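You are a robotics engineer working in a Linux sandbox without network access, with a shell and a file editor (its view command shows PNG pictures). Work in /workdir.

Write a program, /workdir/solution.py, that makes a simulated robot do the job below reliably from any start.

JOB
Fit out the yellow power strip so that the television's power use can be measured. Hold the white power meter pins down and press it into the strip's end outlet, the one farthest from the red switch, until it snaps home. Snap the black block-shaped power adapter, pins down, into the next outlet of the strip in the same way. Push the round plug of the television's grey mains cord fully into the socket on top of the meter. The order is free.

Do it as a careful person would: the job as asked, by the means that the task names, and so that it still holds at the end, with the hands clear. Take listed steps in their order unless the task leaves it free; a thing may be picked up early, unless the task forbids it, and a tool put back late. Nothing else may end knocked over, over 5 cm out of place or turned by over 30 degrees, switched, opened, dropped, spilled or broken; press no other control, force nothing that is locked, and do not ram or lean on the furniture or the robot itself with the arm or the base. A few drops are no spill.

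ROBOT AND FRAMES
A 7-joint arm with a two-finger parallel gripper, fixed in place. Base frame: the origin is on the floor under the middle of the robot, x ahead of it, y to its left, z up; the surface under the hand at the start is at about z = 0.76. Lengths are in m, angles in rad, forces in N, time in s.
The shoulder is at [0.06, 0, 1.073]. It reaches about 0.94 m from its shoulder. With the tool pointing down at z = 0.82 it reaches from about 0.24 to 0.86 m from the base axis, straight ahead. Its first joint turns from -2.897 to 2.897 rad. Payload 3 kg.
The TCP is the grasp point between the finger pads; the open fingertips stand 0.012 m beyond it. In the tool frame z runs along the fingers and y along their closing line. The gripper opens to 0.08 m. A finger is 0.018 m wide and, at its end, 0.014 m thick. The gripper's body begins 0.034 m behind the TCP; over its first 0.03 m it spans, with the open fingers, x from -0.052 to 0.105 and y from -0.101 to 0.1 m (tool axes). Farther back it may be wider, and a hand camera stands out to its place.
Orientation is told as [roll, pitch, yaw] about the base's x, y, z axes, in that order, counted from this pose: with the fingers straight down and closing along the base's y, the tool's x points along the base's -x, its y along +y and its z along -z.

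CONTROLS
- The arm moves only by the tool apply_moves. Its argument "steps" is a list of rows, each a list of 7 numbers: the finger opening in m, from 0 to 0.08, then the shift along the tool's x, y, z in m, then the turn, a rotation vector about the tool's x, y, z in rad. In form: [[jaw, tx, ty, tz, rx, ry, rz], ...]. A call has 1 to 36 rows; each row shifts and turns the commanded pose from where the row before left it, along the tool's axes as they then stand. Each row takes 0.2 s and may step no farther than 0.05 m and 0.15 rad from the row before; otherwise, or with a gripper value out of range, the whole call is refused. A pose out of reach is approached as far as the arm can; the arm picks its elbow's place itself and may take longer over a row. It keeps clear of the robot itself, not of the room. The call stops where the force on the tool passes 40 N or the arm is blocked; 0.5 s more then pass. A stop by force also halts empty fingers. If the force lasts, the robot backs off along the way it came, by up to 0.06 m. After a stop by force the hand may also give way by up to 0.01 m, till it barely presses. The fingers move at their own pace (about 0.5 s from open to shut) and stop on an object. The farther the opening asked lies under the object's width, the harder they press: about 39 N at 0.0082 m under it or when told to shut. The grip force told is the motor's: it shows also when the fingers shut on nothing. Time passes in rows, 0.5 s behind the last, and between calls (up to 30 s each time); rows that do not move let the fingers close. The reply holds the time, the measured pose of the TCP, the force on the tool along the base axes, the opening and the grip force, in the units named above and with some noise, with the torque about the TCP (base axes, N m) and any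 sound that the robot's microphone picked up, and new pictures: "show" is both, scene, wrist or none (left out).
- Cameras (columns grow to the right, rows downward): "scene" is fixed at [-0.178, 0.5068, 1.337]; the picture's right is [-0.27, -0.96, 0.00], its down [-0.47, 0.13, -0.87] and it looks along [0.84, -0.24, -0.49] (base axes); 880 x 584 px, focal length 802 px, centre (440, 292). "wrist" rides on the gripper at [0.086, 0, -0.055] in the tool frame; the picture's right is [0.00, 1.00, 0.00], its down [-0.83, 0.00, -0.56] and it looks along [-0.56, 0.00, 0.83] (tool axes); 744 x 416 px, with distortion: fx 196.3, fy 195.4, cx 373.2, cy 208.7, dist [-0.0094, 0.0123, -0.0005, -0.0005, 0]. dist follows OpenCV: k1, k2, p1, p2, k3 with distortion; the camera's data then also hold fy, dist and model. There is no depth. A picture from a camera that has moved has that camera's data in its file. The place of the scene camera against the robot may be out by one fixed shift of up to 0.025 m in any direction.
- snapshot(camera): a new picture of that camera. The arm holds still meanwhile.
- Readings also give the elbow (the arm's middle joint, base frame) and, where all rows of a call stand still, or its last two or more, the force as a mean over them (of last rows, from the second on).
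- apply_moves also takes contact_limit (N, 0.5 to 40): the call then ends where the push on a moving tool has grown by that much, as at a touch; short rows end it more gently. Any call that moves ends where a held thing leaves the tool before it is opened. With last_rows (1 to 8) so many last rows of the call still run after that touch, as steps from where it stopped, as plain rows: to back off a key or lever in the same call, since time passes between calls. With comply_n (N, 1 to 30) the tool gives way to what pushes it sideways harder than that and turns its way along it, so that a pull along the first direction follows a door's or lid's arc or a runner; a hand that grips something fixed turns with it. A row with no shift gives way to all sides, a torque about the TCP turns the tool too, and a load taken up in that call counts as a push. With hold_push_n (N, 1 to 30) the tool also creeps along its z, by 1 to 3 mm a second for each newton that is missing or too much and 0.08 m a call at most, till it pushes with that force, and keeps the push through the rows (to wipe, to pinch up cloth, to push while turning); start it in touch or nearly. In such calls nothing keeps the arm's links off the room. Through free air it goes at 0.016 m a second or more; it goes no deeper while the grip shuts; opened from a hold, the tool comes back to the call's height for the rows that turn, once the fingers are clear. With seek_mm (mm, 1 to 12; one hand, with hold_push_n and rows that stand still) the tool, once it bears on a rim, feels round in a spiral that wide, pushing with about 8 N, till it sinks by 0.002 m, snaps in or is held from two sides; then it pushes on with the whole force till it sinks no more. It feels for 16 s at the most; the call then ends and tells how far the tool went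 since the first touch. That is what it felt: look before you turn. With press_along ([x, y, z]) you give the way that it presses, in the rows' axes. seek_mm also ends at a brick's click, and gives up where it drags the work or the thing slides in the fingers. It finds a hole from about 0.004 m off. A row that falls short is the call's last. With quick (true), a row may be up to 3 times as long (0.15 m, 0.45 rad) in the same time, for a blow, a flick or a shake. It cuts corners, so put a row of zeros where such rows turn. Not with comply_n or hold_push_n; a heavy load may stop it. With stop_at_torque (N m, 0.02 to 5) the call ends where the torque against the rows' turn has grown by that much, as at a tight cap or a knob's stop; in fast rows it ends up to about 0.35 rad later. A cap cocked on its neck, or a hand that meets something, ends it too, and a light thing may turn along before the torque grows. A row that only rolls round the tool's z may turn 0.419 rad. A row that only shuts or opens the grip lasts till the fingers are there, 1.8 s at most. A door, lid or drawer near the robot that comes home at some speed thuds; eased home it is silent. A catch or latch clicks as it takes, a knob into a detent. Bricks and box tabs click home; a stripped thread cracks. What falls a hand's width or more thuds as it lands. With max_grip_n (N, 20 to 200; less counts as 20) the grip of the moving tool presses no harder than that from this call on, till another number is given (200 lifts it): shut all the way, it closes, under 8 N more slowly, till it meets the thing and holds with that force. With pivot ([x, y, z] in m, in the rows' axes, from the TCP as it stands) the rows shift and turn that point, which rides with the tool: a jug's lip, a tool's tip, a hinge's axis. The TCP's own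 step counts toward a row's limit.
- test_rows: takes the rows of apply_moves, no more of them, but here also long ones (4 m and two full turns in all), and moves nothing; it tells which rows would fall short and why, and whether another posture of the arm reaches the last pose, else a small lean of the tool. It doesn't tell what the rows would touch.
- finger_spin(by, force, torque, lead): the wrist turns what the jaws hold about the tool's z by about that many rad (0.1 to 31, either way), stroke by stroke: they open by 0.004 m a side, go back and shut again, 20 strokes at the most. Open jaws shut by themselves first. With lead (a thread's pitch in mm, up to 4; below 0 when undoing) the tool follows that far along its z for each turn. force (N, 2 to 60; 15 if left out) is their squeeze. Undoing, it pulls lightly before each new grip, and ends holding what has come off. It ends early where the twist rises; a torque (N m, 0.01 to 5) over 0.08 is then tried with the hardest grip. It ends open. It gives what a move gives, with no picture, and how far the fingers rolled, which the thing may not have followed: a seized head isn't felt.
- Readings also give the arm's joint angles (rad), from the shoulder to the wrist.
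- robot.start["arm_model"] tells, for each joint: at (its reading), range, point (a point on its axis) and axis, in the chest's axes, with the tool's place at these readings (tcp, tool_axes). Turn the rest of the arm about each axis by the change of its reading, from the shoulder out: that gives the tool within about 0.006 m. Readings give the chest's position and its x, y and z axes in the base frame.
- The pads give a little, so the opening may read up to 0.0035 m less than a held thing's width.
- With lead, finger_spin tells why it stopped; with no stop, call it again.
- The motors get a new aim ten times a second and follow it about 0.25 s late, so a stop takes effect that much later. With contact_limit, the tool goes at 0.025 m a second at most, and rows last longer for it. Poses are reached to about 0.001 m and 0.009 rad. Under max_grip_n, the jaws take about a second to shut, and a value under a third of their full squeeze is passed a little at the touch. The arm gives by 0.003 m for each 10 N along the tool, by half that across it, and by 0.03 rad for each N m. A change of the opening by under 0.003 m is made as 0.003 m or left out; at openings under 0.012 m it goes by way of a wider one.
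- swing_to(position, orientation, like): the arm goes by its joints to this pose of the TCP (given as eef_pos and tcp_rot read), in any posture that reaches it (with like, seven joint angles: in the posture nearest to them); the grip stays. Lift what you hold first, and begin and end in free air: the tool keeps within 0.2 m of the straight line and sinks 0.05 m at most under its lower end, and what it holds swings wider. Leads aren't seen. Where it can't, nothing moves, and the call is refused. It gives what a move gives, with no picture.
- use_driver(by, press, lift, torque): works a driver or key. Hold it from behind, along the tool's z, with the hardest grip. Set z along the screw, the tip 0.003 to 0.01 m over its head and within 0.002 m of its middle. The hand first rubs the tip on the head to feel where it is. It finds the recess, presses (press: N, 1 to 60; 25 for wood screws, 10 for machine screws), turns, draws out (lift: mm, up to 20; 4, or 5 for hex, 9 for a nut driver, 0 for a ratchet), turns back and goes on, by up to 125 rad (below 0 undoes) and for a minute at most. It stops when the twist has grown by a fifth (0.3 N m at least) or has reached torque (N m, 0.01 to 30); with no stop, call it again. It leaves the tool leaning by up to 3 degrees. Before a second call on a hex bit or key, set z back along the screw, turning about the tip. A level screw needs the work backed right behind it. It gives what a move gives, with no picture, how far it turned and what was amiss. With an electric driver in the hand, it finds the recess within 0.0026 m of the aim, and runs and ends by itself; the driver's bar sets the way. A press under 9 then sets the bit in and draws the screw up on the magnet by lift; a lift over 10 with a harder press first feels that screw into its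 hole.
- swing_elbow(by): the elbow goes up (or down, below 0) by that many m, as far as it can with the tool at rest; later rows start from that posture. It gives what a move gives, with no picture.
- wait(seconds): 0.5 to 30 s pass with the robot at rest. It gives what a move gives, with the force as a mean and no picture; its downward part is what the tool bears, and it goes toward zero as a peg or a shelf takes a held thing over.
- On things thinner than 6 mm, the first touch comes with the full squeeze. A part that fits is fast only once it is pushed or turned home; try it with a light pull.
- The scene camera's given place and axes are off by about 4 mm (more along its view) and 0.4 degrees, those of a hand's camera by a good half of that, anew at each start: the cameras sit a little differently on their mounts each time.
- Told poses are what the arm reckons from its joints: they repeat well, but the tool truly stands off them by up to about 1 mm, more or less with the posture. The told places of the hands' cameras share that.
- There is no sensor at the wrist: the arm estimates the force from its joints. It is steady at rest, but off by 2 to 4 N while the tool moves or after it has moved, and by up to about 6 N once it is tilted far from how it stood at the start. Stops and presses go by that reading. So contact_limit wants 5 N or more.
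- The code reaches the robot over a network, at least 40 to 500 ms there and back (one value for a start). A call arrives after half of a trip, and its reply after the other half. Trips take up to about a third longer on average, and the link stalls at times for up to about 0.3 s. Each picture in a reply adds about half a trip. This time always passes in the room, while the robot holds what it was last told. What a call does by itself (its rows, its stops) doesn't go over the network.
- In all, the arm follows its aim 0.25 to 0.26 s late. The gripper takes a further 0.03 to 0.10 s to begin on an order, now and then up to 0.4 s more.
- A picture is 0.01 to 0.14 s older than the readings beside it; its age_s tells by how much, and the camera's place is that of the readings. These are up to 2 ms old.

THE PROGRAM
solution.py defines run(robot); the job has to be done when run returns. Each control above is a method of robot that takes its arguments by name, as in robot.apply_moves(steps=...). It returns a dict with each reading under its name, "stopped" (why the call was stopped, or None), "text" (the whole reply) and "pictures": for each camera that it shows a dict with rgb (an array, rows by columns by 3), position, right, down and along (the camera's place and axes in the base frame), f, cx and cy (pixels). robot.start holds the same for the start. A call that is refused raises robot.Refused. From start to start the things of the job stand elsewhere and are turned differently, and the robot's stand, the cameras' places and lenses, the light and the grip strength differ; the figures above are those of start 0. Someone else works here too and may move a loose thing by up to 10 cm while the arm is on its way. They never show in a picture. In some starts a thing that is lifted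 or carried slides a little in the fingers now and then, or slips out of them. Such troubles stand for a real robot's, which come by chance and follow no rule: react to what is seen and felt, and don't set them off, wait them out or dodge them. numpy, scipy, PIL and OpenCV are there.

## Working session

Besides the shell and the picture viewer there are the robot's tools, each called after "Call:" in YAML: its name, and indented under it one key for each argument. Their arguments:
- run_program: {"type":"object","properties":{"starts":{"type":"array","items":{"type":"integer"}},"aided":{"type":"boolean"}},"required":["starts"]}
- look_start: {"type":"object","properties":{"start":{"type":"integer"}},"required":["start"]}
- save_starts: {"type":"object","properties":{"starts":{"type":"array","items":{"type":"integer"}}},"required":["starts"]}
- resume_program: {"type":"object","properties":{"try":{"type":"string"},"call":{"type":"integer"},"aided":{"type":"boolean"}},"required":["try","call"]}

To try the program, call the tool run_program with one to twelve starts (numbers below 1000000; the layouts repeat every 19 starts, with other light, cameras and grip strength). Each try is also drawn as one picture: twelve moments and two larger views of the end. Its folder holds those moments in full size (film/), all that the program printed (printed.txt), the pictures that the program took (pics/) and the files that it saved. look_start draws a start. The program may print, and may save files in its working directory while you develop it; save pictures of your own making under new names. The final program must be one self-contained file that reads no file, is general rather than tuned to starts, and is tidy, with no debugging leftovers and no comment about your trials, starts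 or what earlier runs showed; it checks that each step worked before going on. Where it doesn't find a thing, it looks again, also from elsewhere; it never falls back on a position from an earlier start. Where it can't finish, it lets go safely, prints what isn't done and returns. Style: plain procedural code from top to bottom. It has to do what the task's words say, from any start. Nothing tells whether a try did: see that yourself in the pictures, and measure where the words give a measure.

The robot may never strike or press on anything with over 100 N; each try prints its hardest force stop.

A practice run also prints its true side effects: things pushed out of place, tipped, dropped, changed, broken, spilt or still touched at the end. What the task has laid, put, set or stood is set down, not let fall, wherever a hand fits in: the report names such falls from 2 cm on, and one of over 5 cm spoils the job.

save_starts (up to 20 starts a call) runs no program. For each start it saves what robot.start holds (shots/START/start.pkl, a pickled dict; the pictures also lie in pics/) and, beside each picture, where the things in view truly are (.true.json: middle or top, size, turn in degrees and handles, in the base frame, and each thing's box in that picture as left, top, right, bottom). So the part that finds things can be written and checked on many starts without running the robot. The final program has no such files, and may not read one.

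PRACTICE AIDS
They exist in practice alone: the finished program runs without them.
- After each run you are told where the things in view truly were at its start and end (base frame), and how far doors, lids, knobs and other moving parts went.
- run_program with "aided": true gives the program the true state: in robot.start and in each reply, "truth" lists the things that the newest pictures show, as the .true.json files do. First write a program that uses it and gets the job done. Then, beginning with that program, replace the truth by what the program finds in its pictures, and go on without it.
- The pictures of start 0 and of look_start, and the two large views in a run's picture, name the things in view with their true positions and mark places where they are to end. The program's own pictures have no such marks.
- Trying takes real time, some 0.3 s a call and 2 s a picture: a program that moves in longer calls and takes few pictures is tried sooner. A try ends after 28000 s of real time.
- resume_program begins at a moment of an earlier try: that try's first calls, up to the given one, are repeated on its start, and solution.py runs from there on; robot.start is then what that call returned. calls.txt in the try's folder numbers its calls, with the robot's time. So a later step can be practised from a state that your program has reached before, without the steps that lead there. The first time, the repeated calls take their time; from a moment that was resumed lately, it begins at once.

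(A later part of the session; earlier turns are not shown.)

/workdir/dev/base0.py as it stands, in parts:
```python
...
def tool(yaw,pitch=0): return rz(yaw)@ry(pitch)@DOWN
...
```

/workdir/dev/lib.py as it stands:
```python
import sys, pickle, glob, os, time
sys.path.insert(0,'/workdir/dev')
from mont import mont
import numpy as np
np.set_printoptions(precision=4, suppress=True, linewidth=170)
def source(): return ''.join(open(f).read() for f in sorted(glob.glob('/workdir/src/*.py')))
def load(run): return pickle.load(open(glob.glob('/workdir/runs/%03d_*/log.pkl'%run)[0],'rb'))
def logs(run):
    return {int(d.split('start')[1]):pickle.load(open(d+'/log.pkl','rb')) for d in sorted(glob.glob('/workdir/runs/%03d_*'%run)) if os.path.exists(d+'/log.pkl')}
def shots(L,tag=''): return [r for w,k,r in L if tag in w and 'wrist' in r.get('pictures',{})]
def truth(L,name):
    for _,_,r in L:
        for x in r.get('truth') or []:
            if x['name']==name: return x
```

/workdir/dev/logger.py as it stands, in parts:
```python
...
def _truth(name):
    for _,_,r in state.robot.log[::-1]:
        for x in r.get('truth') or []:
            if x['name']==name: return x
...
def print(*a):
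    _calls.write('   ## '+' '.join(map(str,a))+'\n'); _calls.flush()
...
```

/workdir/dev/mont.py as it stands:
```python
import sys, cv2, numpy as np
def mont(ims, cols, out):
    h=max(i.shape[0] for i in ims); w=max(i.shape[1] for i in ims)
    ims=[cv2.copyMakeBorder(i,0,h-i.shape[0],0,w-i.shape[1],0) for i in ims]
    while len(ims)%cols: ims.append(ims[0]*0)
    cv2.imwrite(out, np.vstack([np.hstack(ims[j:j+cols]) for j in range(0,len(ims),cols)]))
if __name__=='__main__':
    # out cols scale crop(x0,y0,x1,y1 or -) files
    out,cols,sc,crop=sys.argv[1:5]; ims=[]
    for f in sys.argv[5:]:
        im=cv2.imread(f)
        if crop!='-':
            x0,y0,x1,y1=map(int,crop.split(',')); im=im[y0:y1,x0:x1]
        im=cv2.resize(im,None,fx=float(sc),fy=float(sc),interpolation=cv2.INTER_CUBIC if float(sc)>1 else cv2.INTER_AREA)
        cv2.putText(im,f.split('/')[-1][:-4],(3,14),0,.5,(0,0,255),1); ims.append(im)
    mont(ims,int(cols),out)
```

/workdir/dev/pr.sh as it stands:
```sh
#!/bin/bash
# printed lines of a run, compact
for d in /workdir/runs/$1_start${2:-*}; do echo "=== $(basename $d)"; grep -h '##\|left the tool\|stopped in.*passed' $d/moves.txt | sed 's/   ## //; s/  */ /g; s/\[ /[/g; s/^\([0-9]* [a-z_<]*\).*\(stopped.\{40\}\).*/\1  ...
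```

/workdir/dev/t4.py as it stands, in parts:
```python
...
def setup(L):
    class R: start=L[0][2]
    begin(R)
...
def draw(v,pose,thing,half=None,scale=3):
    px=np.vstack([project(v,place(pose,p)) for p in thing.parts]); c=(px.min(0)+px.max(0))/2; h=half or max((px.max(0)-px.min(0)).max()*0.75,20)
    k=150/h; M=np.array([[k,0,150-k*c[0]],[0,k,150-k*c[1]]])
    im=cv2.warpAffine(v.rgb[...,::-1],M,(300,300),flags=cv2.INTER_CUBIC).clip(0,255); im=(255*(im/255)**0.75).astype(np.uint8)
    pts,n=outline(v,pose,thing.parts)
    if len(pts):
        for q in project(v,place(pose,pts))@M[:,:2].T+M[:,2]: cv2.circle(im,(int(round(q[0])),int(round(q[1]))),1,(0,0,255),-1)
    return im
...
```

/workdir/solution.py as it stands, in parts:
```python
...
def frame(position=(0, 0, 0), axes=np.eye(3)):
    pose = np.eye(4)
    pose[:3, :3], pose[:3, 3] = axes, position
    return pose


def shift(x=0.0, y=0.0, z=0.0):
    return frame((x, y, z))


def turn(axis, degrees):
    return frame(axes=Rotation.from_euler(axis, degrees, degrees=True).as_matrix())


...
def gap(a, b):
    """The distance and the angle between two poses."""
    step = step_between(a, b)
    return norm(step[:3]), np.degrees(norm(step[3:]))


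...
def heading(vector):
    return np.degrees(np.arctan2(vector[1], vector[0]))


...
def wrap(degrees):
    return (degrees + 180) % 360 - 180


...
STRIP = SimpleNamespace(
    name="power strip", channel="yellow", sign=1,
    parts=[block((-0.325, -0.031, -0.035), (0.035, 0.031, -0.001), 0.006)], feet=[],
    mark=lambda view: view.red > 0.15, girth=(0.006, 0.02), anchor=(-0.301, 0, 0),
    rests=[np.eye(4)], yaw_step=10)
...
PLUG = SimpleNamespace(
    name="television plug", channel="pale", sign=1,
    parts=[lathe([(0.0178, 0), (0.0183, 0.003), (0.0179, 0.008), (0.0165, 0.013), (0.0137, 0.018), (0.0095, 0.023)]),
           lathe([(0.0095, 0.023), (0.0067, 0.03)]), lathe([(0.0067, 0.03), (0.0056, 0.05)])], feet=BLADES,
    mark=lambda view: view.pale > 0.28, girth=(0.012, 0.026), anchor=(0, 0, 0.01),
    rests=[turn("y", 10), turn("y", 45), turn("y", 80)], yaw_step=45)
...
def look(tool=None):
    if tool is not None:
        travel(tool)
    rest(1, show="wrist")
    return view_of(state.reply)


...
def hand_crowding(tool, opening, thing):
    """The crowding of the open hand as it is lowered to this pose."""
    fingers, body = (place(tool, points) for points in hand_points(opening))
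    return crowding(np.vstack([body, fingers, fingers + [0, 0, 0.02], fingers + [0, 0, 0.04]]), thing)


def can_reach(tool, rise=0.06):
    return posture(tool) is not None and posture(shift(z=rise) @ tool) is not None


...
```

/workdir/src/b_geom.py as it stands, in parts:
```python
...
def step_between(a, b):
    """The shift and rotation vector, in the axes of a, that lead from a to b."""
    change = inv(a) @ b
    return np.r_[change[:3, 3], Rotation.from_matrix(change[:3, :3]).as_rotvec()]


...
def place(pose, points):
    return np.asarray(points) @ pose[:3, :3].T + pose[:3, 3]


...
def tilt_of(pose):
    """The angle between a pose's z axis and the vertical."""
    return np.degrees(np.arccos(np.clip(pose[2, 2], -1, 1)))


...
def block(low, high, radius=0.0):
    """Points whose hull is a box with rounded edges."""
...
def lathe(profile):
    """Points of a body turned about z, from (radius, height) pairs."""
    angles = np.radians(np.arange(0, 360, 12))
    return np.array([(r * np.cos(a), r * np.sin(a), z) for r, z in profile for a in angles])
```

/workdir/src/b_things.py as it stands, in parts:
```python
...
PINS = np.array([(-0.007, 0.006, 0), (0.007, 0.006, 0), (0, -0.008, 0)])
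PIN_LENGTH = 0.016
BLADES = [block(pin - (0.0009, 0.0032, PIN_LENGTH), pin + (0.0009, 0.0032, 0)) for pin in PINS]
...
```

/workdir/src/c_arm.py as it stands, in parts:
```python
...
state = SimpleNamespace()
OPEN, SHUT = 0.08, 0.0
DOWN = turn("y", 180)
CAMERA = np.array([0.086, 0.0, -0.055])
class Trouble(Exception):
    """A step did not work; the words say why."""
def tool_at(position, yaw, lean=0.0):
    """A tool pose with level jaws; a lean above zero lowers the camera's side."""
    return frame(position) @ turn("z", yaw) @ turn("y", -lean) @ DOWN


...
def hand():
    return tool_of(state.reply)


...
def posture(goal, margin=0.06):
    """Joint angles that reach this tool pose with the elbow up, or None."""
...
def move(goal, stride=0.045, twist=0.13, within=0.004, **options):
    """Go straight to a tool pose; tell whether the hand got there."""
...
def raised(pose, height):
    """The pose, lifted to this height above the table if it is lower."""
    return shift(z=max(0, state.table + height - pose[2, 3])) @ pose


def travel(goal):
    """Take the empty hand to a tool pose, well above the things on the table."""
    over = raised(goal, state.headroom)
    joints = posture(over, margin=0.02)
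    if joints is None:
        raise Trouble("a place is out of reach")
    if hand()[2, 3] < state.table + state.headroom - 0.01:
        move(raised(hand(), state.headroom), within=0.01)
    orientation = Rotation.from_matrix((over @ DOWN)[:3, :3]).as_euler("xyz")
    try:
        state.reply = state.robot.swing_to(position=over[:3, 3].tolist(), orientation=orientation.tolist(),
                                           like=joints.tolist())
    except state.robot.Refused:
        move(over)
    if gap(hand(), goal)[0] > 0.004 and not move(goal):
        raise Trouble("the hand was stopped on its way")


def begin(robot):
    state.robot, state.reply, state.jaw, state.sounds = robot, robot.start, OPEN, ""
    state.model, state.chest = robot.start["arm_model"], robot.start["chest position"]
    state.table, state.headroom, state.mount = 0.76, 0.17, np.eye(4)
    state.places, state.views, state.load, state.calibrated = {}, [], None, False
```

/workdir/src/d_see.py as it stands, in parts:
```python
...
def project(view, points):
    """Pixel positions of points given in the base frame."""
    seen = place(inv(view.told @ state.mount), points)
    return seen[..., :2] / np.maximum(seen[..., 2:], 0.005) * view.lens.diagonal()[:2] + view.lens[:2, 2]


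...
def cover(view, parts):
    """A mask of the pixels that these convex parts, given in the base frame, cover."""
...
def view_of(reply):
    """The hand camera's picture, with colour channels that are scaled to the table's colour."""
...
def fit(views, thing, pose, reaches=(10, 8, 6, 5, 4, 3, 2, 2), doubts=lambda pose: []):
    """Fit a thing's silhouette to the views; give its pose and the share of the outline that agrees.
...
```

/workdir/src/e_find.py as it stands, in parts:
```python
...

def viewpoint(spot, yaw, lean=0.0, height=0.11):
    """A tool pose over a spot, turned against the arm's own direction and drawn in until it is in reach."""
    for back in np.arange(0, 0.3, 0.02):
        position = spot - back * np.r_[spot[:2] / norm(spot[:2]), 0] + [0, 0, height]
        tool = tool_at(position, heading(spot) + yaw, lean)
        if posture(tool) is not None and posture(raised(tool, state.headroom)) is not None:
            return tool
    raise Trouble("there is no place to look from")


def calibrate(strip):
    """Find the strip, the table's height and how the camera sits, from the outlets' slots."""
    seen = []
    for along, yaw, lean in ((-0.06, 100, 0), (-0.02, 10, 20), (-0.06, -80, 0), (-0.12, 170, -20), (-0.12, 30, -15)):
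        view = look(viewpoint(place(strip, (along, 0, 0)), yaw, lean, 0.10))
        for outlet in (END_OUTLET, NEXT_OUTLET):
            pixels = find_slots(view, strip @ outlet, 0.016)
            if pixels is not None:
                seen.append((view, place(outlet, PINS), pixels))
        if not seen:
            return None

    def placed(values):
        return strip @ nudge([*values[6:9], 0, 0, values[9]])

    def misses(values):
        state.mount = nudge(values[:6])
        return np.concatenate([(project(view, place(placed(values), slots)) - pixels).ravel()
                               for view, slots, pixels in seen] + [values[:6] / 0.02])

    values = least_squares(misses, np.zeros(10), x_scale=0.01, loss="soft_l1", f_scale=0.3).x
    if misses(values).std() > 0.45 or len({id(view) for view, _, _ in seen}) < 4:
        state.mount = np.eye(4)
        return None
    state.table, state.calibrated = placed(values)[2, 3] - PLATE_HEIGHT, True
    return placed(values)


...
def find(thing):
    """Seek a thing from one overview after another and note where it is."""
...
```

View /workdir/v/a.png

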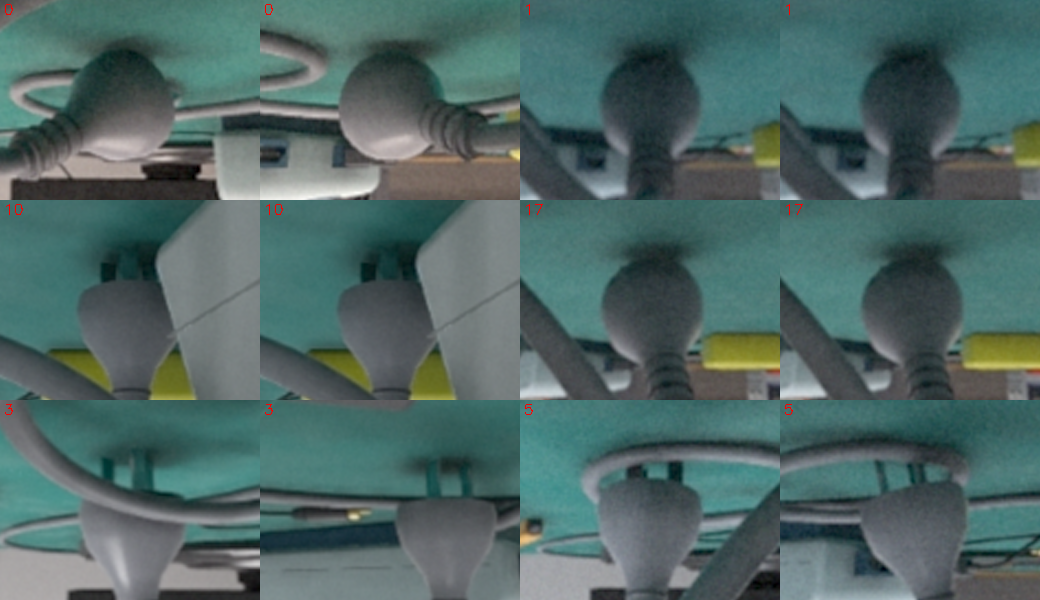

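```bash
cd /workdir/dev; cat > t9.py <<'E'
from t4 import *
L=logs(17)[1]; setup(L); ims=[]
for w,k,r in L:
    if w.startswith('pins'):
        state.mount=k['mount']; v=view_of(r); p=v.tool@k['held']; print(w,round(tilt_of(k['held']@DOWN)),k['held'][:3,3])
        c=project(v,place(p,[0,0,0.005])); k=2.4; M=np.array([[k,0,160-k*c[0]],[0,k,130-k*c[1]]])
        im=cv2.warpAffine(v.rgb[...,::-1],M,(320,260),flags=cv2.INTER_CUBIC).clip(0,255); im=(255*(im/255)**0.7).astype(np.uint8); ims.append(im)
ims.append(cv2.resize(v.rgb[...,::-1].clip(0,255).astype(np.uint8),(320,260)))
mont(ims,3,'../v/a.png')
E
python3 t9.py
```

```text
pins lift 20 [ 0.0129 -0.0006  0.0401]
pins up 22 [ 0.015  -0.0009  0.0392]
pins over 28 [ 0.0176 -0.0011  0.0371]
```

View /workdir/v/a.png

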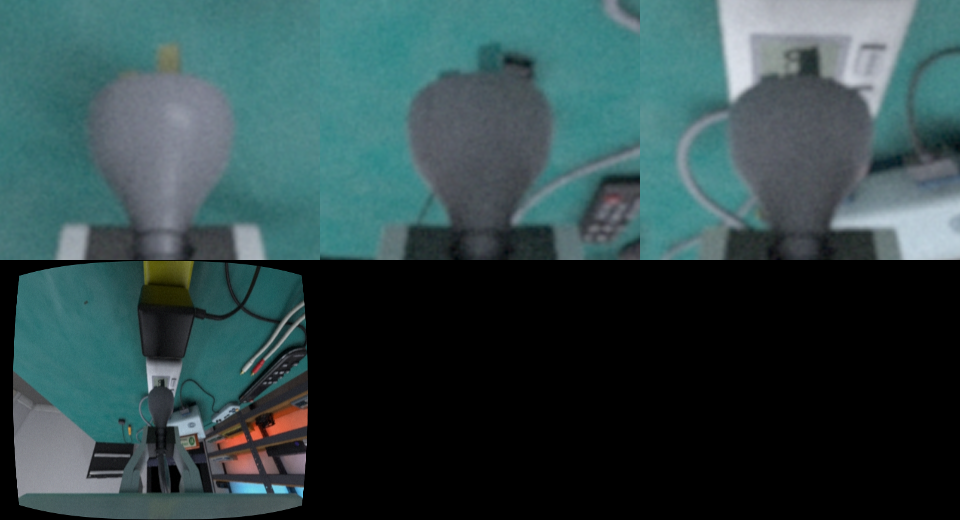

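```bash
cd /workdir; grep -n -A4 '## take adapter' runs/017_start0/moves.txt | sed 's/  */ /g; s/q\[[^]]*\]//' | cut -c1-250 | sed -n 7,26p; grep -h 'stopped' runs/017_start0/moves.txt | sed 's/  */ /g; s/q\[[^]]*\]//' | cut -c1-260 | head -8; dev/pr.sh 017 '*' | grep held | head -20
```

```text
81: ## take adapter yaw 135.0 lean 33 theta 56 crowd 137
82-68 travel<take<turn_over<plug_in {} n0 | t132 p[0.416, 0.4619, 0.9319] r[ -0.3 -33.6 135.1] F[0.6, 2.4, 1.9] op0.0742  
83-69 move<travel<take<turn_over<plug_in {} n2 | t133 p[0.4168, 0.4614, 0.8646] r[ -0.4 -33.3 135.8] F[0.2, -0.8, 1.4] op0.0799  
84-70 look<check_unmoved<take<turn_over {'show': 'wrist'} n1 | t134 p[0.4163, 0.4612, 0.8644] r[ -0.4 -33.2 135.7] F[-0.1, -0.5, 0.7] op0.0799  
85- ## unmoved 0.98 [-0. 0. -0. 10. 28. 3.]
--
143: ## take adapter yaw 135.0 lean 33 theta 56 crowd 121
144-120 travel<take<turn_over<plug_in {} n0 | t238 p[0.4182, 0.4634, 0.9318] r[ -0.7 -33.5 135. ] F[-0.4, -0.3, -0.8] op0.0799  
145-121 move<travel<take<turn_over<plug_in {} n2 | t239 p[0.4178, 0.464, 0.865] r[ -0.4 -33.3 134.9] F[1.9, 1.7, 1.5] op0.0799  
146-122 look<check_unmoved<take<turn_over {'show': 'wrist'} n1 | t240 p[0.4175, 0.4637, 0.8646] r[ -0.3 -33.2 134.7] F[1.6, 2.4, 1.0] op0.0799  
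147- ## unmoved 0.98 [-0. 0. -0. 5. 28. 1.]
--
205: ## take adapter yaw 133.0 lean 33 theta 56 crowd 104
206-172 travel<take<turn_over<plug_in {} n0 | t343 p[0.4196, 0.4651, 0.9317] r[ -0.4 -32.7 133.4] F[-0.1, 0.4, 0.3] op0.0799  
207-173 move<travel<take<turn_over<plug_in {} n2 | t344 p[0.42, 0.4644, 0.8644] r[ -0.5 -32.7 133.5] F[2.1, -0.5, -0.1] op0.0799  
208-174 look<check_unmoved<take<turn_over {'show': 'wrist'} n1 | t345 p[0.4195, 0.4641, 0.8641] r[ -0.4 -32.6 133.4] F[2.0, -0.7, -0.1] op0.0799  
209- ## unmoved 0.98 [-1. 0. -0. 4. 39. -2.]
--
245: ## take adapter yaw 133.0 lean 33 theta 56 crowd 104
246-204 travel<take<turn_over<plug_in {} n0 | t402 p[0.4232, 0.4664, 0.9317] r[ -0.5 -33.2 133.1] F[0.5, 0.5, 1.9] op0.0799  
42 move<carry<transport<take_aim<insert {} n3 | t77 p[0.3799, 0.5069, 0.8918] r[-0.7 -0.6 44.8] F[-1.2, 0.0, 0.9] op0.0  stopped in row 3: the held thing left the tool; the commanded pose is now the measured one 
71 move<take<turn_over<plug_in {'contact_limit': 12} n2 | t138 p[0.4174, 0.462, 0.8095] r[ -1.1 -33.7 135.8] F[-0.3, 1.2, 7.3] op0.0799  stopped in row 2: the force on the tool changed by as much as was asked; the commanded pose now lies on the row's line, as 
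123 move<take<turn_over<plug_in {'contact_limit': 12} n2 | t244 p[0.4197, 0.4653, 0.8081] r[ -1.3 -33.2 135.4] F[-1.9, -0.3, 6.5] op0.0799  stopped in row 2: the force on the tool changed by as much as was asked; the commanded pose now lies on the row's line, 
175 move<take<turn_over<plug_in {'contact_limit': 12} n2 | t349 p[0.421, 0.4661, 0.8075] r[ -1.5 -32.5 134.2] F[0.7, 1.0, 1.5] op0.0799  stopped in row 2: the force on the tool changed by as much as was asked; the commanded pose now lies on the row's line, as 
207 move<take<turn_over<plug_in {'contact_limit': 12} n2 | t408 p[0.4253, 0.4685, 0.808] r[ -1.5 -33.4 133.8] F[0.2, 0.4, 6.1] op0.0799  stopped in row 2: the force on the tool changed by as much as was asked; the commanded pose now lies on the row's line, as 
230 move<take<turn_over<plug_in {'contact_limit': 12} n2 | t446 p[0.4261, 0.469, 0.8081] r[ -0.8 -33.4 131.7] F[-0.1, 1.8, 5.5] op0.0799  stopped in row 2: the force on the tool changed by as much as was asked; the commanded pose now lies on the row's line, as
259 move<take<turn_over<plug_in {'contact_limit': 12} n2 | t504 p[0.4284, 0.4712, 0.81] r[ 0.8 -35.2 129.8] F[-0.8, 1.2, 4.5] op0.0799  stopped in row 2: the force on the tool changed by as much as was asked; the commanded pose now lies on the row's line, as f
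299 move<carry<transport<take_aim<insert {} n4 | t582 p[0.426, 0.3375, 0.9005] r[ 0.1 -0.1 128.3] F[0.0, 0.5, 0.3] op0.0058  stopped in row 4: the held thing left the tool; the commanded pose is now the measured one thud
42 move<carry<transport<take_aim<insert stopped in row 3: the held thing left the tool;
299 move<carry<transport<take_aim<insert stopped in row 4: the held thing left the tool;
held 0.82 [0.9 -0.2 1.9 -0. 0.3 -0.3]
held 0.94 [0.2 -0.5 0.4 0.1 0.7 -0.2]
seek [1.3 0.6 2.4 -0.1 0.1 0.1] stopped in row 3: it sank and bears again, or is held from two sides; the commanded pose is now the measured one
held 0.87 [1.7 0.1 -0.7 -0.5 -0.3 1. ]
held 0.75 [-0.9 0.1 0.4 -0.2 -1.7 0. ]
held 0.45 [1.5 0. 0.3 -0.7 -6.3 -0.9]
held 0.35 [5.3 0.1 -15.4 0.1 -29. -0.7]
held 0.84 [-0.6 0. 0.6 -0.2 0. 0. ]
seek [-0. -0.1 6.3 0.3 -0.2 -0.1] stopped in row 3: it sank and bears again, or is held from two sides; the commanded pose is now the measured one
88 move<carry<transport<take_aim<insert stopped in row 3: the held thing left the tool;
133 move<carry<transport<set_down<turn_over stopped in row 5: the held thing left the tool;
173 move<carry<transport<set_down<turn_over stopped in row 17: the held thing left the tool
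210 move<carry<transport<set_down<turn_over stopped in row 4: the held thing left the tool;
```

```bash
cd /workdir/dev; grep 'check_unmoved<take<turn_over' ../runs/017_start0/moves.txt | cut -d' ' -f1 | head -3; python3 - <<'E'
from lib import *
import cv2
ims=[cv2.resize(cv2.imread(f)[:, :880],(440,292)) for f in sorted(glob.glob('/workdir/runs/017_start0/film/*'))[1:7]]
mont(ims,3,'../v/a.png')
E
```

```text
70
122
174
```

View /workdir/v/a.png

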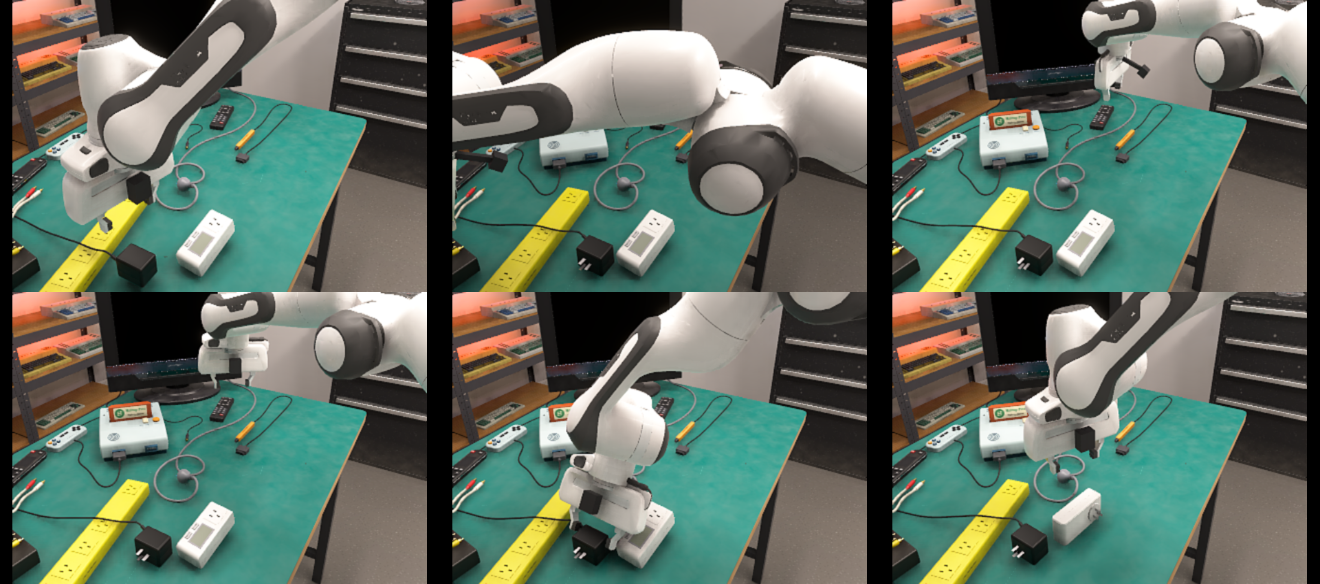

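```bash
cd /workdir; python3 - <<'E'
import re
p='src/c_arm.py'; s=open(p).read()
old=s[s.index('def travel(goal):'):s.index('def begin(robot):')]
new='''def drawn_in(tool):
    """The tool pose, drawn toward the robot until it is in reach."""
    inward = -np.r_[tool[:2, 3] / norm(tool[:2, 3]), 0]
    for back in np.arange(0, 0.3, 0.02):
        if posture(frame(back * inward) @ tool) is not None:
            return frame(back * inward) @ tool
    raise Trouble("a place is out of reach")


def travel(goal):
    """Take the empty hand to a tool pose, well above the things on the table."""
    over = drawn_in(raised(goal, state.headroom))
    if hand()[2, 3] < state.table + state.headroom - 0.01:
        move(drawn_in(raised(hand(), state.headroom)), within=0.01)
    orientation = Rotation.from_matrix((over @ DOWN)[:3, :3]).as_euler("xyz")
    try:
        state.reply = state.robot.swing_to(position=over[:3, 3].tolist(), orientation=orientation.tolist(),
                                           like=posture(over).tolist())
    except state.robot.Refused:
        move(over)
    if gap(hand(), goal)[0] > 0.004 and not move(goal):
        raise Trouble("the hand was stopped on its way")


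'''
open(p,'w').write(s.replace(old,new))
p='src/e_find.py'; s=open(p).read()
old=s[s.index('def viewpoint('):s.index('def calibrate(')]
new='''def viewpoint(spot, yaw, lean=0.0, height=0.11):
    """A tool pose over a spot, with a yaw that is counted from the arm's own direction."""
    return drawn_in(tool_at(spot + [0, 0, height], heading(spot) + yaw, lean))


'''
open(p,'w').write(s.replace(old,new))
E
cat > src/f_plug.py <<'E'
# ---------------------------------------------------------------- the plug's twist

def side_viewpoints(pose):
    """Low tool poses round the plug, from different sides, from which its pins show."""
    options = []
    for yaw in range(0, 360, 20):
        for lean, height in ((30, 0.05), (15, 0.038), (0, 0.03), (30, 0.075), (0, 0.06)):
            for back in (0.02, 0.04, 0.06):
                tool = tool_at(shift(*pose[:2, 3], state.table + height)[:3, 3] - back * turn("z", yaw)[:3, 0], yaw, lean)
                camera = place(inv(pose) @ tool, CAMERA)
                shown = min(1 - 1.1 * camera[2] / norm(camera[:2]), 1) * norm(camera[:2]) / norm(camera) ** 2
                if shown > 1.5:
                    options.append((shown - hand_crowding(tool, OPEN, None) / 5, yaw, tool))
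    chosen = []
    for worth, yaw, tool in sorted(options, key=lambda option: -option[0]):
        if worth > 0 and len(chosen) < 4 and all(abs(wrap(yaw - other)) > 35 for other, _ in chosen) and can_reach(tool):
            print("side view", round(worth, 1), yaw, round(tilt_of(tool @ DOWN)), hand_crowding(tool, OPEN, None))
            chosen.append((yaw, tool))
    return [tool for _, tool in sorted(chosen, key=lambda entry: entry[0])]


def look_low(tool):
    state.jaw = OPEN
    travel(shift(z=0.07) @ tool)
    if not move(tool, stride=0.025):
        raise Trouble("the hand met something on its way down")
    view = look()
    move(shift(z=0.07) @ tool, within=0.01)
    return view


E
cat > dev/d4.py <<'E'
def run(robot):
    begin(robot)
    find(STRIP)
    pose=find(PLUG); views=list(state.views)
    low=[look_low(t) for t in side_viewpoints(pose)]
    end=look(viewpoint(pose[:3,3],40,height=0.125))
    import pickle
    keep=lambda v:SimpleNamespace(**{k:x for k,x in vars(v).items()})
    idx=[i for i,e in enumerate(state.robot.log) if 'wrist' in e[2].get('pictures',{})]
    pickle.dump(dict(mount=state.mount,table=state.table,pose=pose,n=len(low),replies=[state.robot.log[i][2] for i in idx[-(len(low)+4):]],truth=_truth('television plug')),open('pins.pkl','wb'))
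E
cat src/*.py dev/d4.py dev/logger.py > solution.py; python3 -c "exec(open('solution.py').read())"
```

```text
(no output)
```

Call:
run_program:
  starts: [0,1,2,3]
  aided: true

```text
start 0: the program ran to its end; ended at 107 s after 63 calls; force stops 0; side effects: none; picture: runs/018_start0/film.png
truly, at the start (base frame, m): second board outlet middle [0.493, 0.57, 0.794], turned -33.0 degrees; right board outlet middle [0.6, 0.5, 0.794], turned -33.0 degrees; television plug middle [0.625, 0.359, 0.783], turned 152.0 degrees; meter outlet middle [0.427, 0.337, 0.82], turned -52.0 degrees; meter reset key middle [0.416, 0.382, 0.81], slid to -0.0 (shut 0.0, open 0.001); meter mode key middle [0.402, 0.4, 0.804], slid to -0.0 (shut 0.0, open 0.001); power meter middle [0.409, 0.359, 0.782], turned -52.0 degrees; power adapter middle [0.379, 0.506, 0.791], turned -45.0 degrees; power board middle [0.478, 0.579, 0.777], turned -33.0 degrees
truly, at the end (base frame, m): second board outlet middle [0.493, 0.57, 0.794], turned -33.0 degrees; right board outlet middle [0.6, 0.5, 0.794], turned -33.0 degrees; television plug middle [0.626, 0.36, 0.784], turned 153.0 degrees; meter outlet middle [0.427, 0.337, 0.82], turned -52.0 degrees; gamepad plug middle [0.756, 0.521, 0.791], turned -91.0 degrees; console reset button middle [0.862, 0.403, 0.831], slid to -0.0 (shut 0.0, open 0.003); meter reset key middle [0.416, 0.382, 0.81], slid to -0.0 (shut 0.0, open 0.001); console power switch middle [0.862, 0.435, 0.832], slid to 0.012 (shut 0.0, open 0.012); light pen plug middle [0.732, 0.168, 0.767], turned 45.0 degrees; power meter middle [0.409, 0.359, 0.782], turned -52.0 degrees; phono plug middle [0.849, 0.312, 0.765], turned 164.0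 degrees; meter mode key middle [0.402, 0.4, 0.804], slid to -0.0 (shut 0.0, open 0.001); game cartridge middle [0.901, 0.474, 0.828], turned -91.0 degrees; power board middle [0.478, 0.579, 0.777], turned -33.0 degrees; sixteen-bit game console middle [0.891, 0.474, 0.794], turned -91.0 degrees; gamepad cord middle [0.772, 0.595, 0.767]
truly, parts that move: meter reset key slides from 0 (shut) to 1 (open) mm: -0 at the start, -0 to -0 on the way, -0 at the end; meter mode key slides from 0 (shut) to 1 (open) mm: -0 at the start, -0 to -0 on the way, -0 at the end; power board switch turns from -12 (shut) to 12 (open) degrees: 12 at the start, 12 to 12 on the way, 12 at the end; console power switch slides from 0 (shut) to 12 (open) mm: 12 at the start, 12 to 12 on the way, 12 at the end; console reset button slides from 0 (shut) to 3 (open) mm: -0 at the start, -0 to -0 on the way, -0 at the end

start 1: the program ran to its end; ended at 111 s after 63 calls; force stops 0; side effects: none; picture: runs/018_start1/film.png
truly, at the start (base frame, m): second board outlet middle [0.493, 0.57, 0.794], turned -33.0 degrees; right board outlet middle [0.6, 0.5, 0.794], turned -33.0 degrees; television plug middle [0.587, 0.216, 0.786], turned -72.0 degrees; meter outlet middle [0.427, 0.336, 0.82], turned -52.0 degrees; meter reset key middle [0.416, 0.381, 0.81], slid to -0.0 (shut 0.0, open 0.001); power meter middle [0.409, 0.359, 0.782], turned -52.0 degrees; meter mode key middle [0.402, 0.4, 0.804], slid to -0.0 (shut 0.0, open 0.001); light pen plug middle [0.732, 0.168, 0.767], turned 45.0 degrees
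truly, at the end (base frame, m): second board outlet middle [0.493, 0.57, 0.794], turned -33.0 degrees; right board outlet middle [0.6, 0.5, 0.794], turned -33.0 degrees; television plug middle [0.587, 0.216, 0.786], turned -72.0 degrees; meter outlet middle [0.427, 0.336, 0.82], turned -52.0 degrees; light pen plug middle [0.732, 0.168, 0.767], turned 45.0 degrees; meter reset key middle [0.416, 0.381, 0.81], slid to -0.0 (shut 0.0, open 0.001); power meter middle [0.409, 0.359, 0.782], turned -52.0 degrees; meter mode key middle [0.402, 0.4, 0.804], slid to -0.0 (shut 0.0, open 0.001); light pen middle [0.828, 0.128, 0.767], turned -45.0 degrees; television mains cord middle [0.889, 0.16, 0.787]; console reset button middle [0.862, 0.402, 0.831], slid to -0.0 (shut 0.0, open 0.003); console power switch middle [0.862, 0.434, 0.832], slid to 0.012 (shut 0.0, open 0.012); gamepad plug middle [0.756, 0.521, 0.791], turned -91.0 degrees; power adapter middle [0.379, 0.506, 0.791], turned -45.0 degrees; television remote power key middle [0.938, 0.174, 0.779], slid to -0.0 (shut 0.0, open 0.001); television remote source key middle [0.952, 0.197, 0.779], slid to -0.0 (shut 0.0, open 0.001)
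truly, parts that move: meter reset key slides from 0 (shut) to 1 (open) mm: -0 at the start, -0 to -0 on the way, -0 at the end; meter mode key slides from 0 (shut) to 1 (open) mm: -0 at the start, -0 to -0 on the way, -0 at the end; power board switch turns from -12 (shut) to 12 (open) degrees: 12 at the start, 12 to 12 on the way, 12 at the end; universal remote mute key slides from 0 (shut) to 1 (open) mm: -0 at the start, -0 to -0 on the way, -0 at the end; universal remote louder key slides from 0 (shut) to 1 (open) mm: -0 at the start, -0 to -0 on the way, -0 at the end; universal remote right key slides from 0 (shut) to 1 (open) mm: -0 at the start, -0 to -0 on the way, -0 at the end; console power switch slides from 0 (shut) to 12 (open) mm: 12 at the start, 12 to 12 on the way, 12 at the end; console reset button slides from 0 (shut) to 3 (open) mm: -0 at the start, -0 to -0 on the way, -0 at the end

start 2: the program ran to its end; ended at 97 s after 63 calls; force stops 0; side effects: none; picture: runs/018_start2/film.png
truly, at the start (base frame, m): second board outlet middle [0.564, 0.57, 0.794], turned -33.0 degrees; right board outlet middle [0.671, 0.5, 0.794], turned -33.0 degrees; television plug middle [0.629, 0.297, 0.793], turned -51.0 degrees; meter outlet middle [0.498, 0.336, 0.82], turned -52.0 degrees; meter reset key middle [0.487, 0.381, 0.81], slid to -0.0 (shut 0.0, open 0.001); meter mode key middle [0.473, 0.4, 0.804], slid to -0.0 (shut 0.0, open 0.001); power meter middle [0.48, 0.359, 0.782], turned -52.0 degrees; power adapter middle [0.45, 0.506, 0.791], turned -45.0 degrees; power board switch middle [0.418, 0.664, 0.796], turned to 12.0 degrees (shut -12.0, open 12.0); power board middle [0.549, 0.579, 0.777], turned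 -33.0 degrees
truly, at the end (base frame, m): second board outlet middle [0.564, 0.57, 0.794], turned -33.0 degrees; right board outlet middle [0.671, 0.5, 0.794], turned -33.0 degrees; television plug middle [0.629, 0.297, 0.793], turned -51.0 degrees; meter outlet middle [0.498, 0.336, 0.82], turned -52.0 degrees; meter reset key middle [0.487, 0.381, 0.81], slid to -0.0 (shut 0.0, open 0.001); power meter middle [0.48, 0.359, 0.782], turned -52.0 degrees; meter mode key middle [0.473, 0.4, 0.804], slid to -0.0 (shut 0.0, open 0.001); light pen plug middle [0.803, 0.168, 0.767], turned 45.0 degrees; power adapter middle [0.45, 0.506, 0.791], turned -45.0 degrees; power board middle [0.549, 0.579, 0.777], turned -33.0 degrees; gamepad plug middle [0.826, 0.521, 0.791], turned -91.0 degrees; phono plug middle [0.92, 0.312, 0.765], turned 164.0 degrees; console reset button middle [0.932, 0.402, 0.831], slid to -0.0 (shut 0.0, open 0.003); console power switch middle [0.933, 0.434, 0.832], slid to 0.012 (shut 0.0, open 0.012); light pen middle [0.899, 0.128, 0.767], turned -45.0 degrees; television mains cord middle [0.956, 0.198, 0.783]
truly, parts that move: meter reset key slides from 0 (shut) to 1 (open) mm: -0 at the start, -0 to -0 on the way, -0 at the end; meter mode key slides from 0 (shut) to 1 (open) mm: -0 at the start, -0 to -0 on the way, -0 at the end; power board switch turns from -12 (shut) to 12 (open) degrees: 12 at the start, 12 to 12 on the way, 12 at the end; console power switch slides from 0 (shut) to 12 (open) mm: 12 at the start, 12 to 12 on the way, 12 at the end; console reset button slides from 0 (shut) to 3 (open) mm: -0 at the start, -0 to -0 on the way, -0 at the end; universal remote mute key slides from 0 (shut) to 1 (open) mm: -0 at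 the start, -0 to -0 on the way, -0 at the end; universal remote louder key slides from 0 (shut) to 1 (open) mm: -0 at the start, -0 to -0 on the way, -0 at the end

start 3: the program ran to its end; ended at 98 s after 63 calls; force stops 0; side effects: none; picture: runs/018_start3/film.png
truly, at the start (base frame, m): second board outlet middle [0.493, 0.57, 0.794], turned -33.0 degrees; right board outlet middle [0.6, 0.5, 0.794], turned -33.0 degrees; television plug middle [0.774, 0.25, 0.793], turned 108.0 degrees; meter outlet middle [0.427, 0.337, 0.82], turned -52.0 degrees; meter reset key middle [0.416, 0.382, 0.81], slid to -0.0 (shut 0.0, open 0.001); power meter middle [0.409, 0.359, 0.782], turned -52.0 degrees; meter mode key middle [0.402, 0.4, 0.804], slid to -0.0 (shut 0.0, open 0.001); power adapter middle [0.379, 0.506, 0.791], turned -45.0 degrees
truly, at the end (base frame, m): second board outlet middle [0.493, 0.57, 0.794], turned -33.0 degrees; right board outlet middle [0.6, 0.5, 0.794], turned -33.0 degrees; television plug middle [0.774, 0.25, 0.793], turned 109.0 degrees; meter outlet middle [0.427, 0.337, 0.82], turned -52.0 degrees; light pen plug middle [0.732, 0.168, 0.767], turned 45.0 degrees; phono plug middle [0.849, 0.312, 0.765], turned 164.0 degrees; television mains cord middle [0.909, 0.2, 0.784]; console reset button middle [0.862, 0.403, 0.831], slid to -0.0 (shut 0.0, open 0.003); light pen middle [0.828, 0.128, 0.767], turned -45.0 degrees; console power switch middle [0.862, 0.435, 0.832], slid to 0.012 (shut 0.0, open 0.012); television remote power key middle [0.938, 0.175, 0.779], slid to -0.0 (shut 0.0, open 0.001); television remote source key middle [0.951, 0.197, 0.779], slid to -0.0 (shut 0.0, open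 0.001); television remote one key middle [0.95, 0.165, 0.779], slid to -0.0 (shut 0.0, open 0.001); television remote two key middle [0.958, 0.178, 0.779], slid to -0.0 (shut 0.0, open 0.001); television remote three key middle [0.965, 0.191, 0.779], slid to -0.0 (shut 0.0, open 0.001); black lead middle [0.96, 0.3, 0.762]
truly, parts that move: meter reset key slides from 0 (shut) to 1 (open) mm: -0 at the start, -0 to -0 on the way, -0 at the end; meter mode key slides from 0 (shut) to 1 (open) mm: -0 at the start, -0 to -0 on the way, -0 at the end; power board switch turns from -12 (shut) to 12 (open) degrees: 12 at the start, 12 to 12 on the way, 12 at the end; console power switch slides from 0 (shut) to 12 (open) mm: 12 at the start, 12 to 12 on the way, 12 at the end; console reset button slides from 0 (shut) to 3 (open) mm: -0 at the start, -0 to -0 on the way, -0 at the end; television remote power key slides from 0 (shut) to 1 (open) mm: -0 at the start, -0 to -0 on the way, -0 at the end; television remote source key slides from 0 (shut) to 1 (open) mm: -0 at the start, -0 to -0 on the way, -0 at the end; television remote one key slides from 0 (shut) to 1 (open) mm: -0 at the start, -0 to -0 on the way, -0 at the end
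```

```bash
cd /workdir; dev/pr.sh 018 '*' | tr '\n' ';' | cut -c1-900; echo; cat >> src/d_see.py <<'E'
def close_up(view, centre, radius, size=72):
    """An enlarged part of a view."""
    pixel = project(view, centre)
    zoom = size / 2 / norm(project(view, centre + radius * view.told[:3, 0]) - pixel)
    warp = np.array([[zoom, 0, size / 2 - zoom * pixel[0]], [0, zoom, size / 2 - zoom * pixel[1]], [0, 0, 1]])
    return SimpleNamespace(told=view.told, lens=warp @ view.lens, zoom=zoom,
                           rgb=cv2.warpAffine(view.rgb, warp[:2], (size, size)),
                           clear=cv2.warpAffine(view.clear, warp[:2], (size, size)))


def pin_evidence(view, thing, pose, twists=(0,)):
    """For each twist of a thing about its z axis, how well its pins explain the picture there.

    The pins mirror their surroundings, so each face may have any colour.
    """
    view = close_up(view, place(pose, (0, 0, -PIN_LENGTH / 2)), 0.022)
    camera = place(inv(pose), (view.told @ state.mount)[:3, 3])
    body = cover(view, [place(pose, part) for part in thing.parts])
    window = cover(view, [place(pose, lathe([(0.017, 0), (0.017, -PIN_LENGTH - 0.002)]))]) & view.clear
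    rim = cv2.morphologyEx(body, cv2.MORPH_GRADIENT, np.ones((7, 7)))
    window = (window & (1 - rim) & (1 - body if camera[2] > 0 else 1)) > 0
    if window.sum() < 200:
        return np.zeros(len(twists))
    rows, columns = np.array(np.nonzero(window)) / len(window) - 0.5
    backdrop = [rows ** i * columns ** j for i in range(3) for j in range(3 - i)] + [body[window]]
    colours = np.log(np.maximum(view.rgb[window], 0) + 20)

    def unexplained(terms):
        terms = np.array(terms, float)
        return np.sum((colours - terms.T @ np.linalg.solve(terms @ terms.T + 1e-3 * np.eye(len(terms)), terms @ colours)) ** 2)

    evidence = []
    for twist in twists:
        eye, faces, nearer = place(turn("z", -twist), camera), [], np.zeros_like(body)
        for index in np.argsort(norm(PINS - eye, axis=1)):
            for axis in range(3):
                side = np.sign(eye[axis] - BLADES[index][:, axis].mean()) * BLADES[index][:, axis]
                face = cover(view, [place(pose @ turn("z", twist), BLADES[index][side == side.max()])]) & (1 - nearer)
                faces.append(cv2.GaussianBlur(face.astype(np.float32), (0, 0), 0.8 * view.zoom)[window])
                nearer |= face
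        evidence.append(np.log(unexplained(backdrop) / unexplained(backdrop + faces)))
    return np.array(evidence)


E
cat > dev/t10.py <<'E'
from t4 import *
import matplotlib; matplotlib.use('Agg')
def data(run):
    for d in sorted(glob.glob('/workdir/runs/%s_*/pins.pkl'%run)):
        D=pickle.load(open(d,'rb')); state.mount=D['mount']; state.table=D['table']
        V=[view_of(r) for r in D['replies']]; yield d.split('/')[3],D,V[:3],V[3:3+D['n']],V[-1]
if __name__=='__main__':
  ims=[]
  for run in sys.argv[1:]:
    for name,D,top,low,end in data(run):
        pose,share=fit(top+low,PLUG,D['pose'],(4,3,2,2))
        base=pose@turn('z',D['truth']['yaw']-heading(pose[:3,0]))
        tw=np.arange(-180,180,3); true=tw[np.argmin([abs(wrap(heading((pose@turn('z',t))[:3,0])-D['truth']['yaw'])) for t in tw])]
        pose=pose@turn('z',true); t0=time.time()
        E=np.array([pin_evidence(v,PLUG,pose,tw) for v in low]); S=E.sum(0); b=tw[S.argmax()]
        print(name,round(share,2),'tilt',round(tilt_of(pose)),'best',b,'%.2f'%S.max(),'second %.2f'%S[abs(wrap(tw-b))>20].max(),'each',[int(tw[e.argmax()]) for e in E],E.max(1).round(2),'%.1fs'%(time.time()-t0))
        for v in (low+[low[0]]*4)[:4]:
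            c=close_up(v,place(pose,(0,0,-.004)),0.026,140); im=(255*(c.rgb[...,::-1].clip(0,255)/255)**0.7).astype(np.uint8).copy()
            for p in project(c,place(pose@turn('z',b),PINS-[0,0,.016])): cv2.circle(im,(int(p[0]),int(p[1])),1,(0,0,255),-1)
            ims.append(im)
  mont(ims,8,'../v/a.png')
E
cd dev; sed -i '/matplotlib/d' t10.py; python3 t10.py 018
```

```text
=== 018_start0;inspect television plug 0.9 [0.633 0.362 0.782] 67;side view 6.7 140 0 6;side view 6.3 280 0 8;side view 3.6 100 30 1;side view 3.4 220 0 15;=== 018_start1;inspect television plug 0.86 [0.589 0.22 0.782] 52;side view 7.7 300 15 0;side view 7.4 200 15 0;side view 5.8 240 30 4;side view 4.4 160 0 7;=== 018_start2;inspect television plug 0.92 [0.63 0.298 0.785] 0;side view 4.8 20 30 0;side view 4.6 60 30 0;side view 4.4 240 30 2;side view 4.4 160 30 2;=== 018_start3;inspect television plug 0.76 [0.775 0.25 0.786] 0;side view 4.8 80 30 0;side view 4.8 40 30 0;side view 4.3 0 30 0;side view 3.0 120 30 9;

018_start0 0.64 tilt 66 best 0 2.99 second 1.98 each [0, 0, -3, 135] [0.78 0.92 0.95 0.61] 0.2s
018_start1 0.61 tilt 53 best 3 3.40 second 2.32 each [0, 3, 6, 156] [1.36 0.51 1.09 0.85] 0.2s
018_start2 0.5 tilt 0 best 0 1.78 second 1.47 each [42, -147, -123, 9] [0.32 0.37 0.88 0.61] 0.2s
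018_start3 0.61 tilt 0 best -3 2.94 second 2.49 each [-132, 3, -3, -132] [0.87 0.68 0.99 0.68] 0.2s
```

View /workdir/v/a.png

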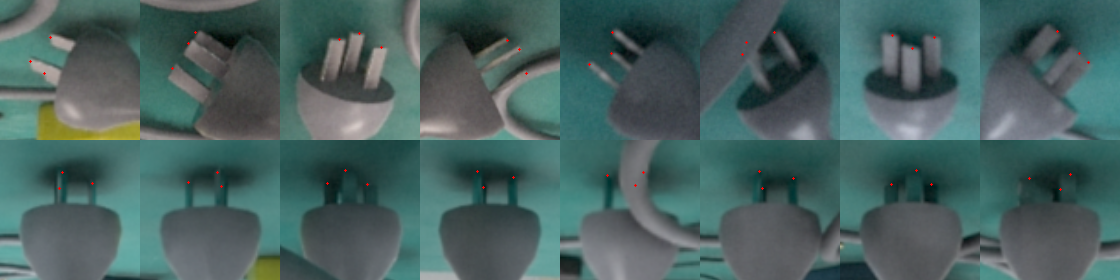

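```bash
cd /workdir/dev; cat > t11.py <<'E'
from t10 import *
import t4
G=t4.__dict__
C=[]
for name,D,top,low,end in data('018'):
    pose,share=fit(top+low,PLUG,D['pose'],(4,3,2,2)); tw=np.arange(-180,180,.5)
    true=tw[np.argmin([abs(wrap(heading((pose@turn('z',t))[:3,0])-D['truth']['yaw'])) for t in tw])]
    C.append((D['mount'],pose@turn('z',true),low,top))
    print(name,(step_between(D['pose'],pose)*[1e3,1e3,1e3,57,57,57]).round(1),(place(pose,[0,0,.017])-D['truth']['centre'])*1e3)
def total(p):
    P=np.array([(-p[0],p[1],0),(p[0],p[1],0),(0,p[2],0)])*1e-3
    G['BLADES']=[block(q-np.array((p[3],w,p[5]))*1e-3,q+np.array((p[3],w,0))*1e-3) for q,w in zip(P,(p[4],p[4],p[6]))]
    s=0
    for m,pose,low,_ in C:
        state.mount=m; s+=sum(pin_evidence(v,PLUG,pose,(-2,0,2)).mean() for v in low)
    return s
p=np.array([7,6,-8,.9,3.2,16,3.2]); best=total(p); print(best)
for it in range(5):
    for i in range(7):
        for d in (-.3,.3):
            q=p.copy(); q[i]+=d; s=total(q)
            if s>best: p,best=q,s
    print(p,best)
total(p); ims=[]
for m,pose,low,top in C[1:3]:
    state.mount=m; ims+=[cv2.resize(draw(v,pose,PLUG),(240,240)) for v in low]
mont(ims,4,'../v/a.png')
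E
python3 t11.py
```

```text
018_start0 [ 0.   0.1  0.1  0.4 -0.6  0.4] [ 1.3107 -0.5645  0.6024]
018_start1 [-0.3  0.3 -0.   0.2  1.2  3.2] [-0.6954 -0.5944  0.5993]
018_start2 [ 0.1  0.1  0.5 -0.1  0.  -1.1] [ 0.7454  0.5172 -0.1463]
018_start3 [ 0.  -0.   0.  -0.  -0.2 -0.3] [0.6234 0.33   0.3887]
10.932169616886597
[ 7.   5.7 -8.3  0.9  3.2 15.7  2.9] 11.864783612860037
[ 7.   5.4 -8.6  0.9  2.9 15.4  2.9] 12.333742589326473
[ 7.   5.4 -8.6  0.9  2.9 15.4  2.9] 12.333742589326473
[ 7.   5.4 -8.6  0.9  2.9 15.4  2.9] 12.333742589326473
[ 7.   5.4 -8.6  0.9  2.9 15.4  2.9] 12.333742589326473
```

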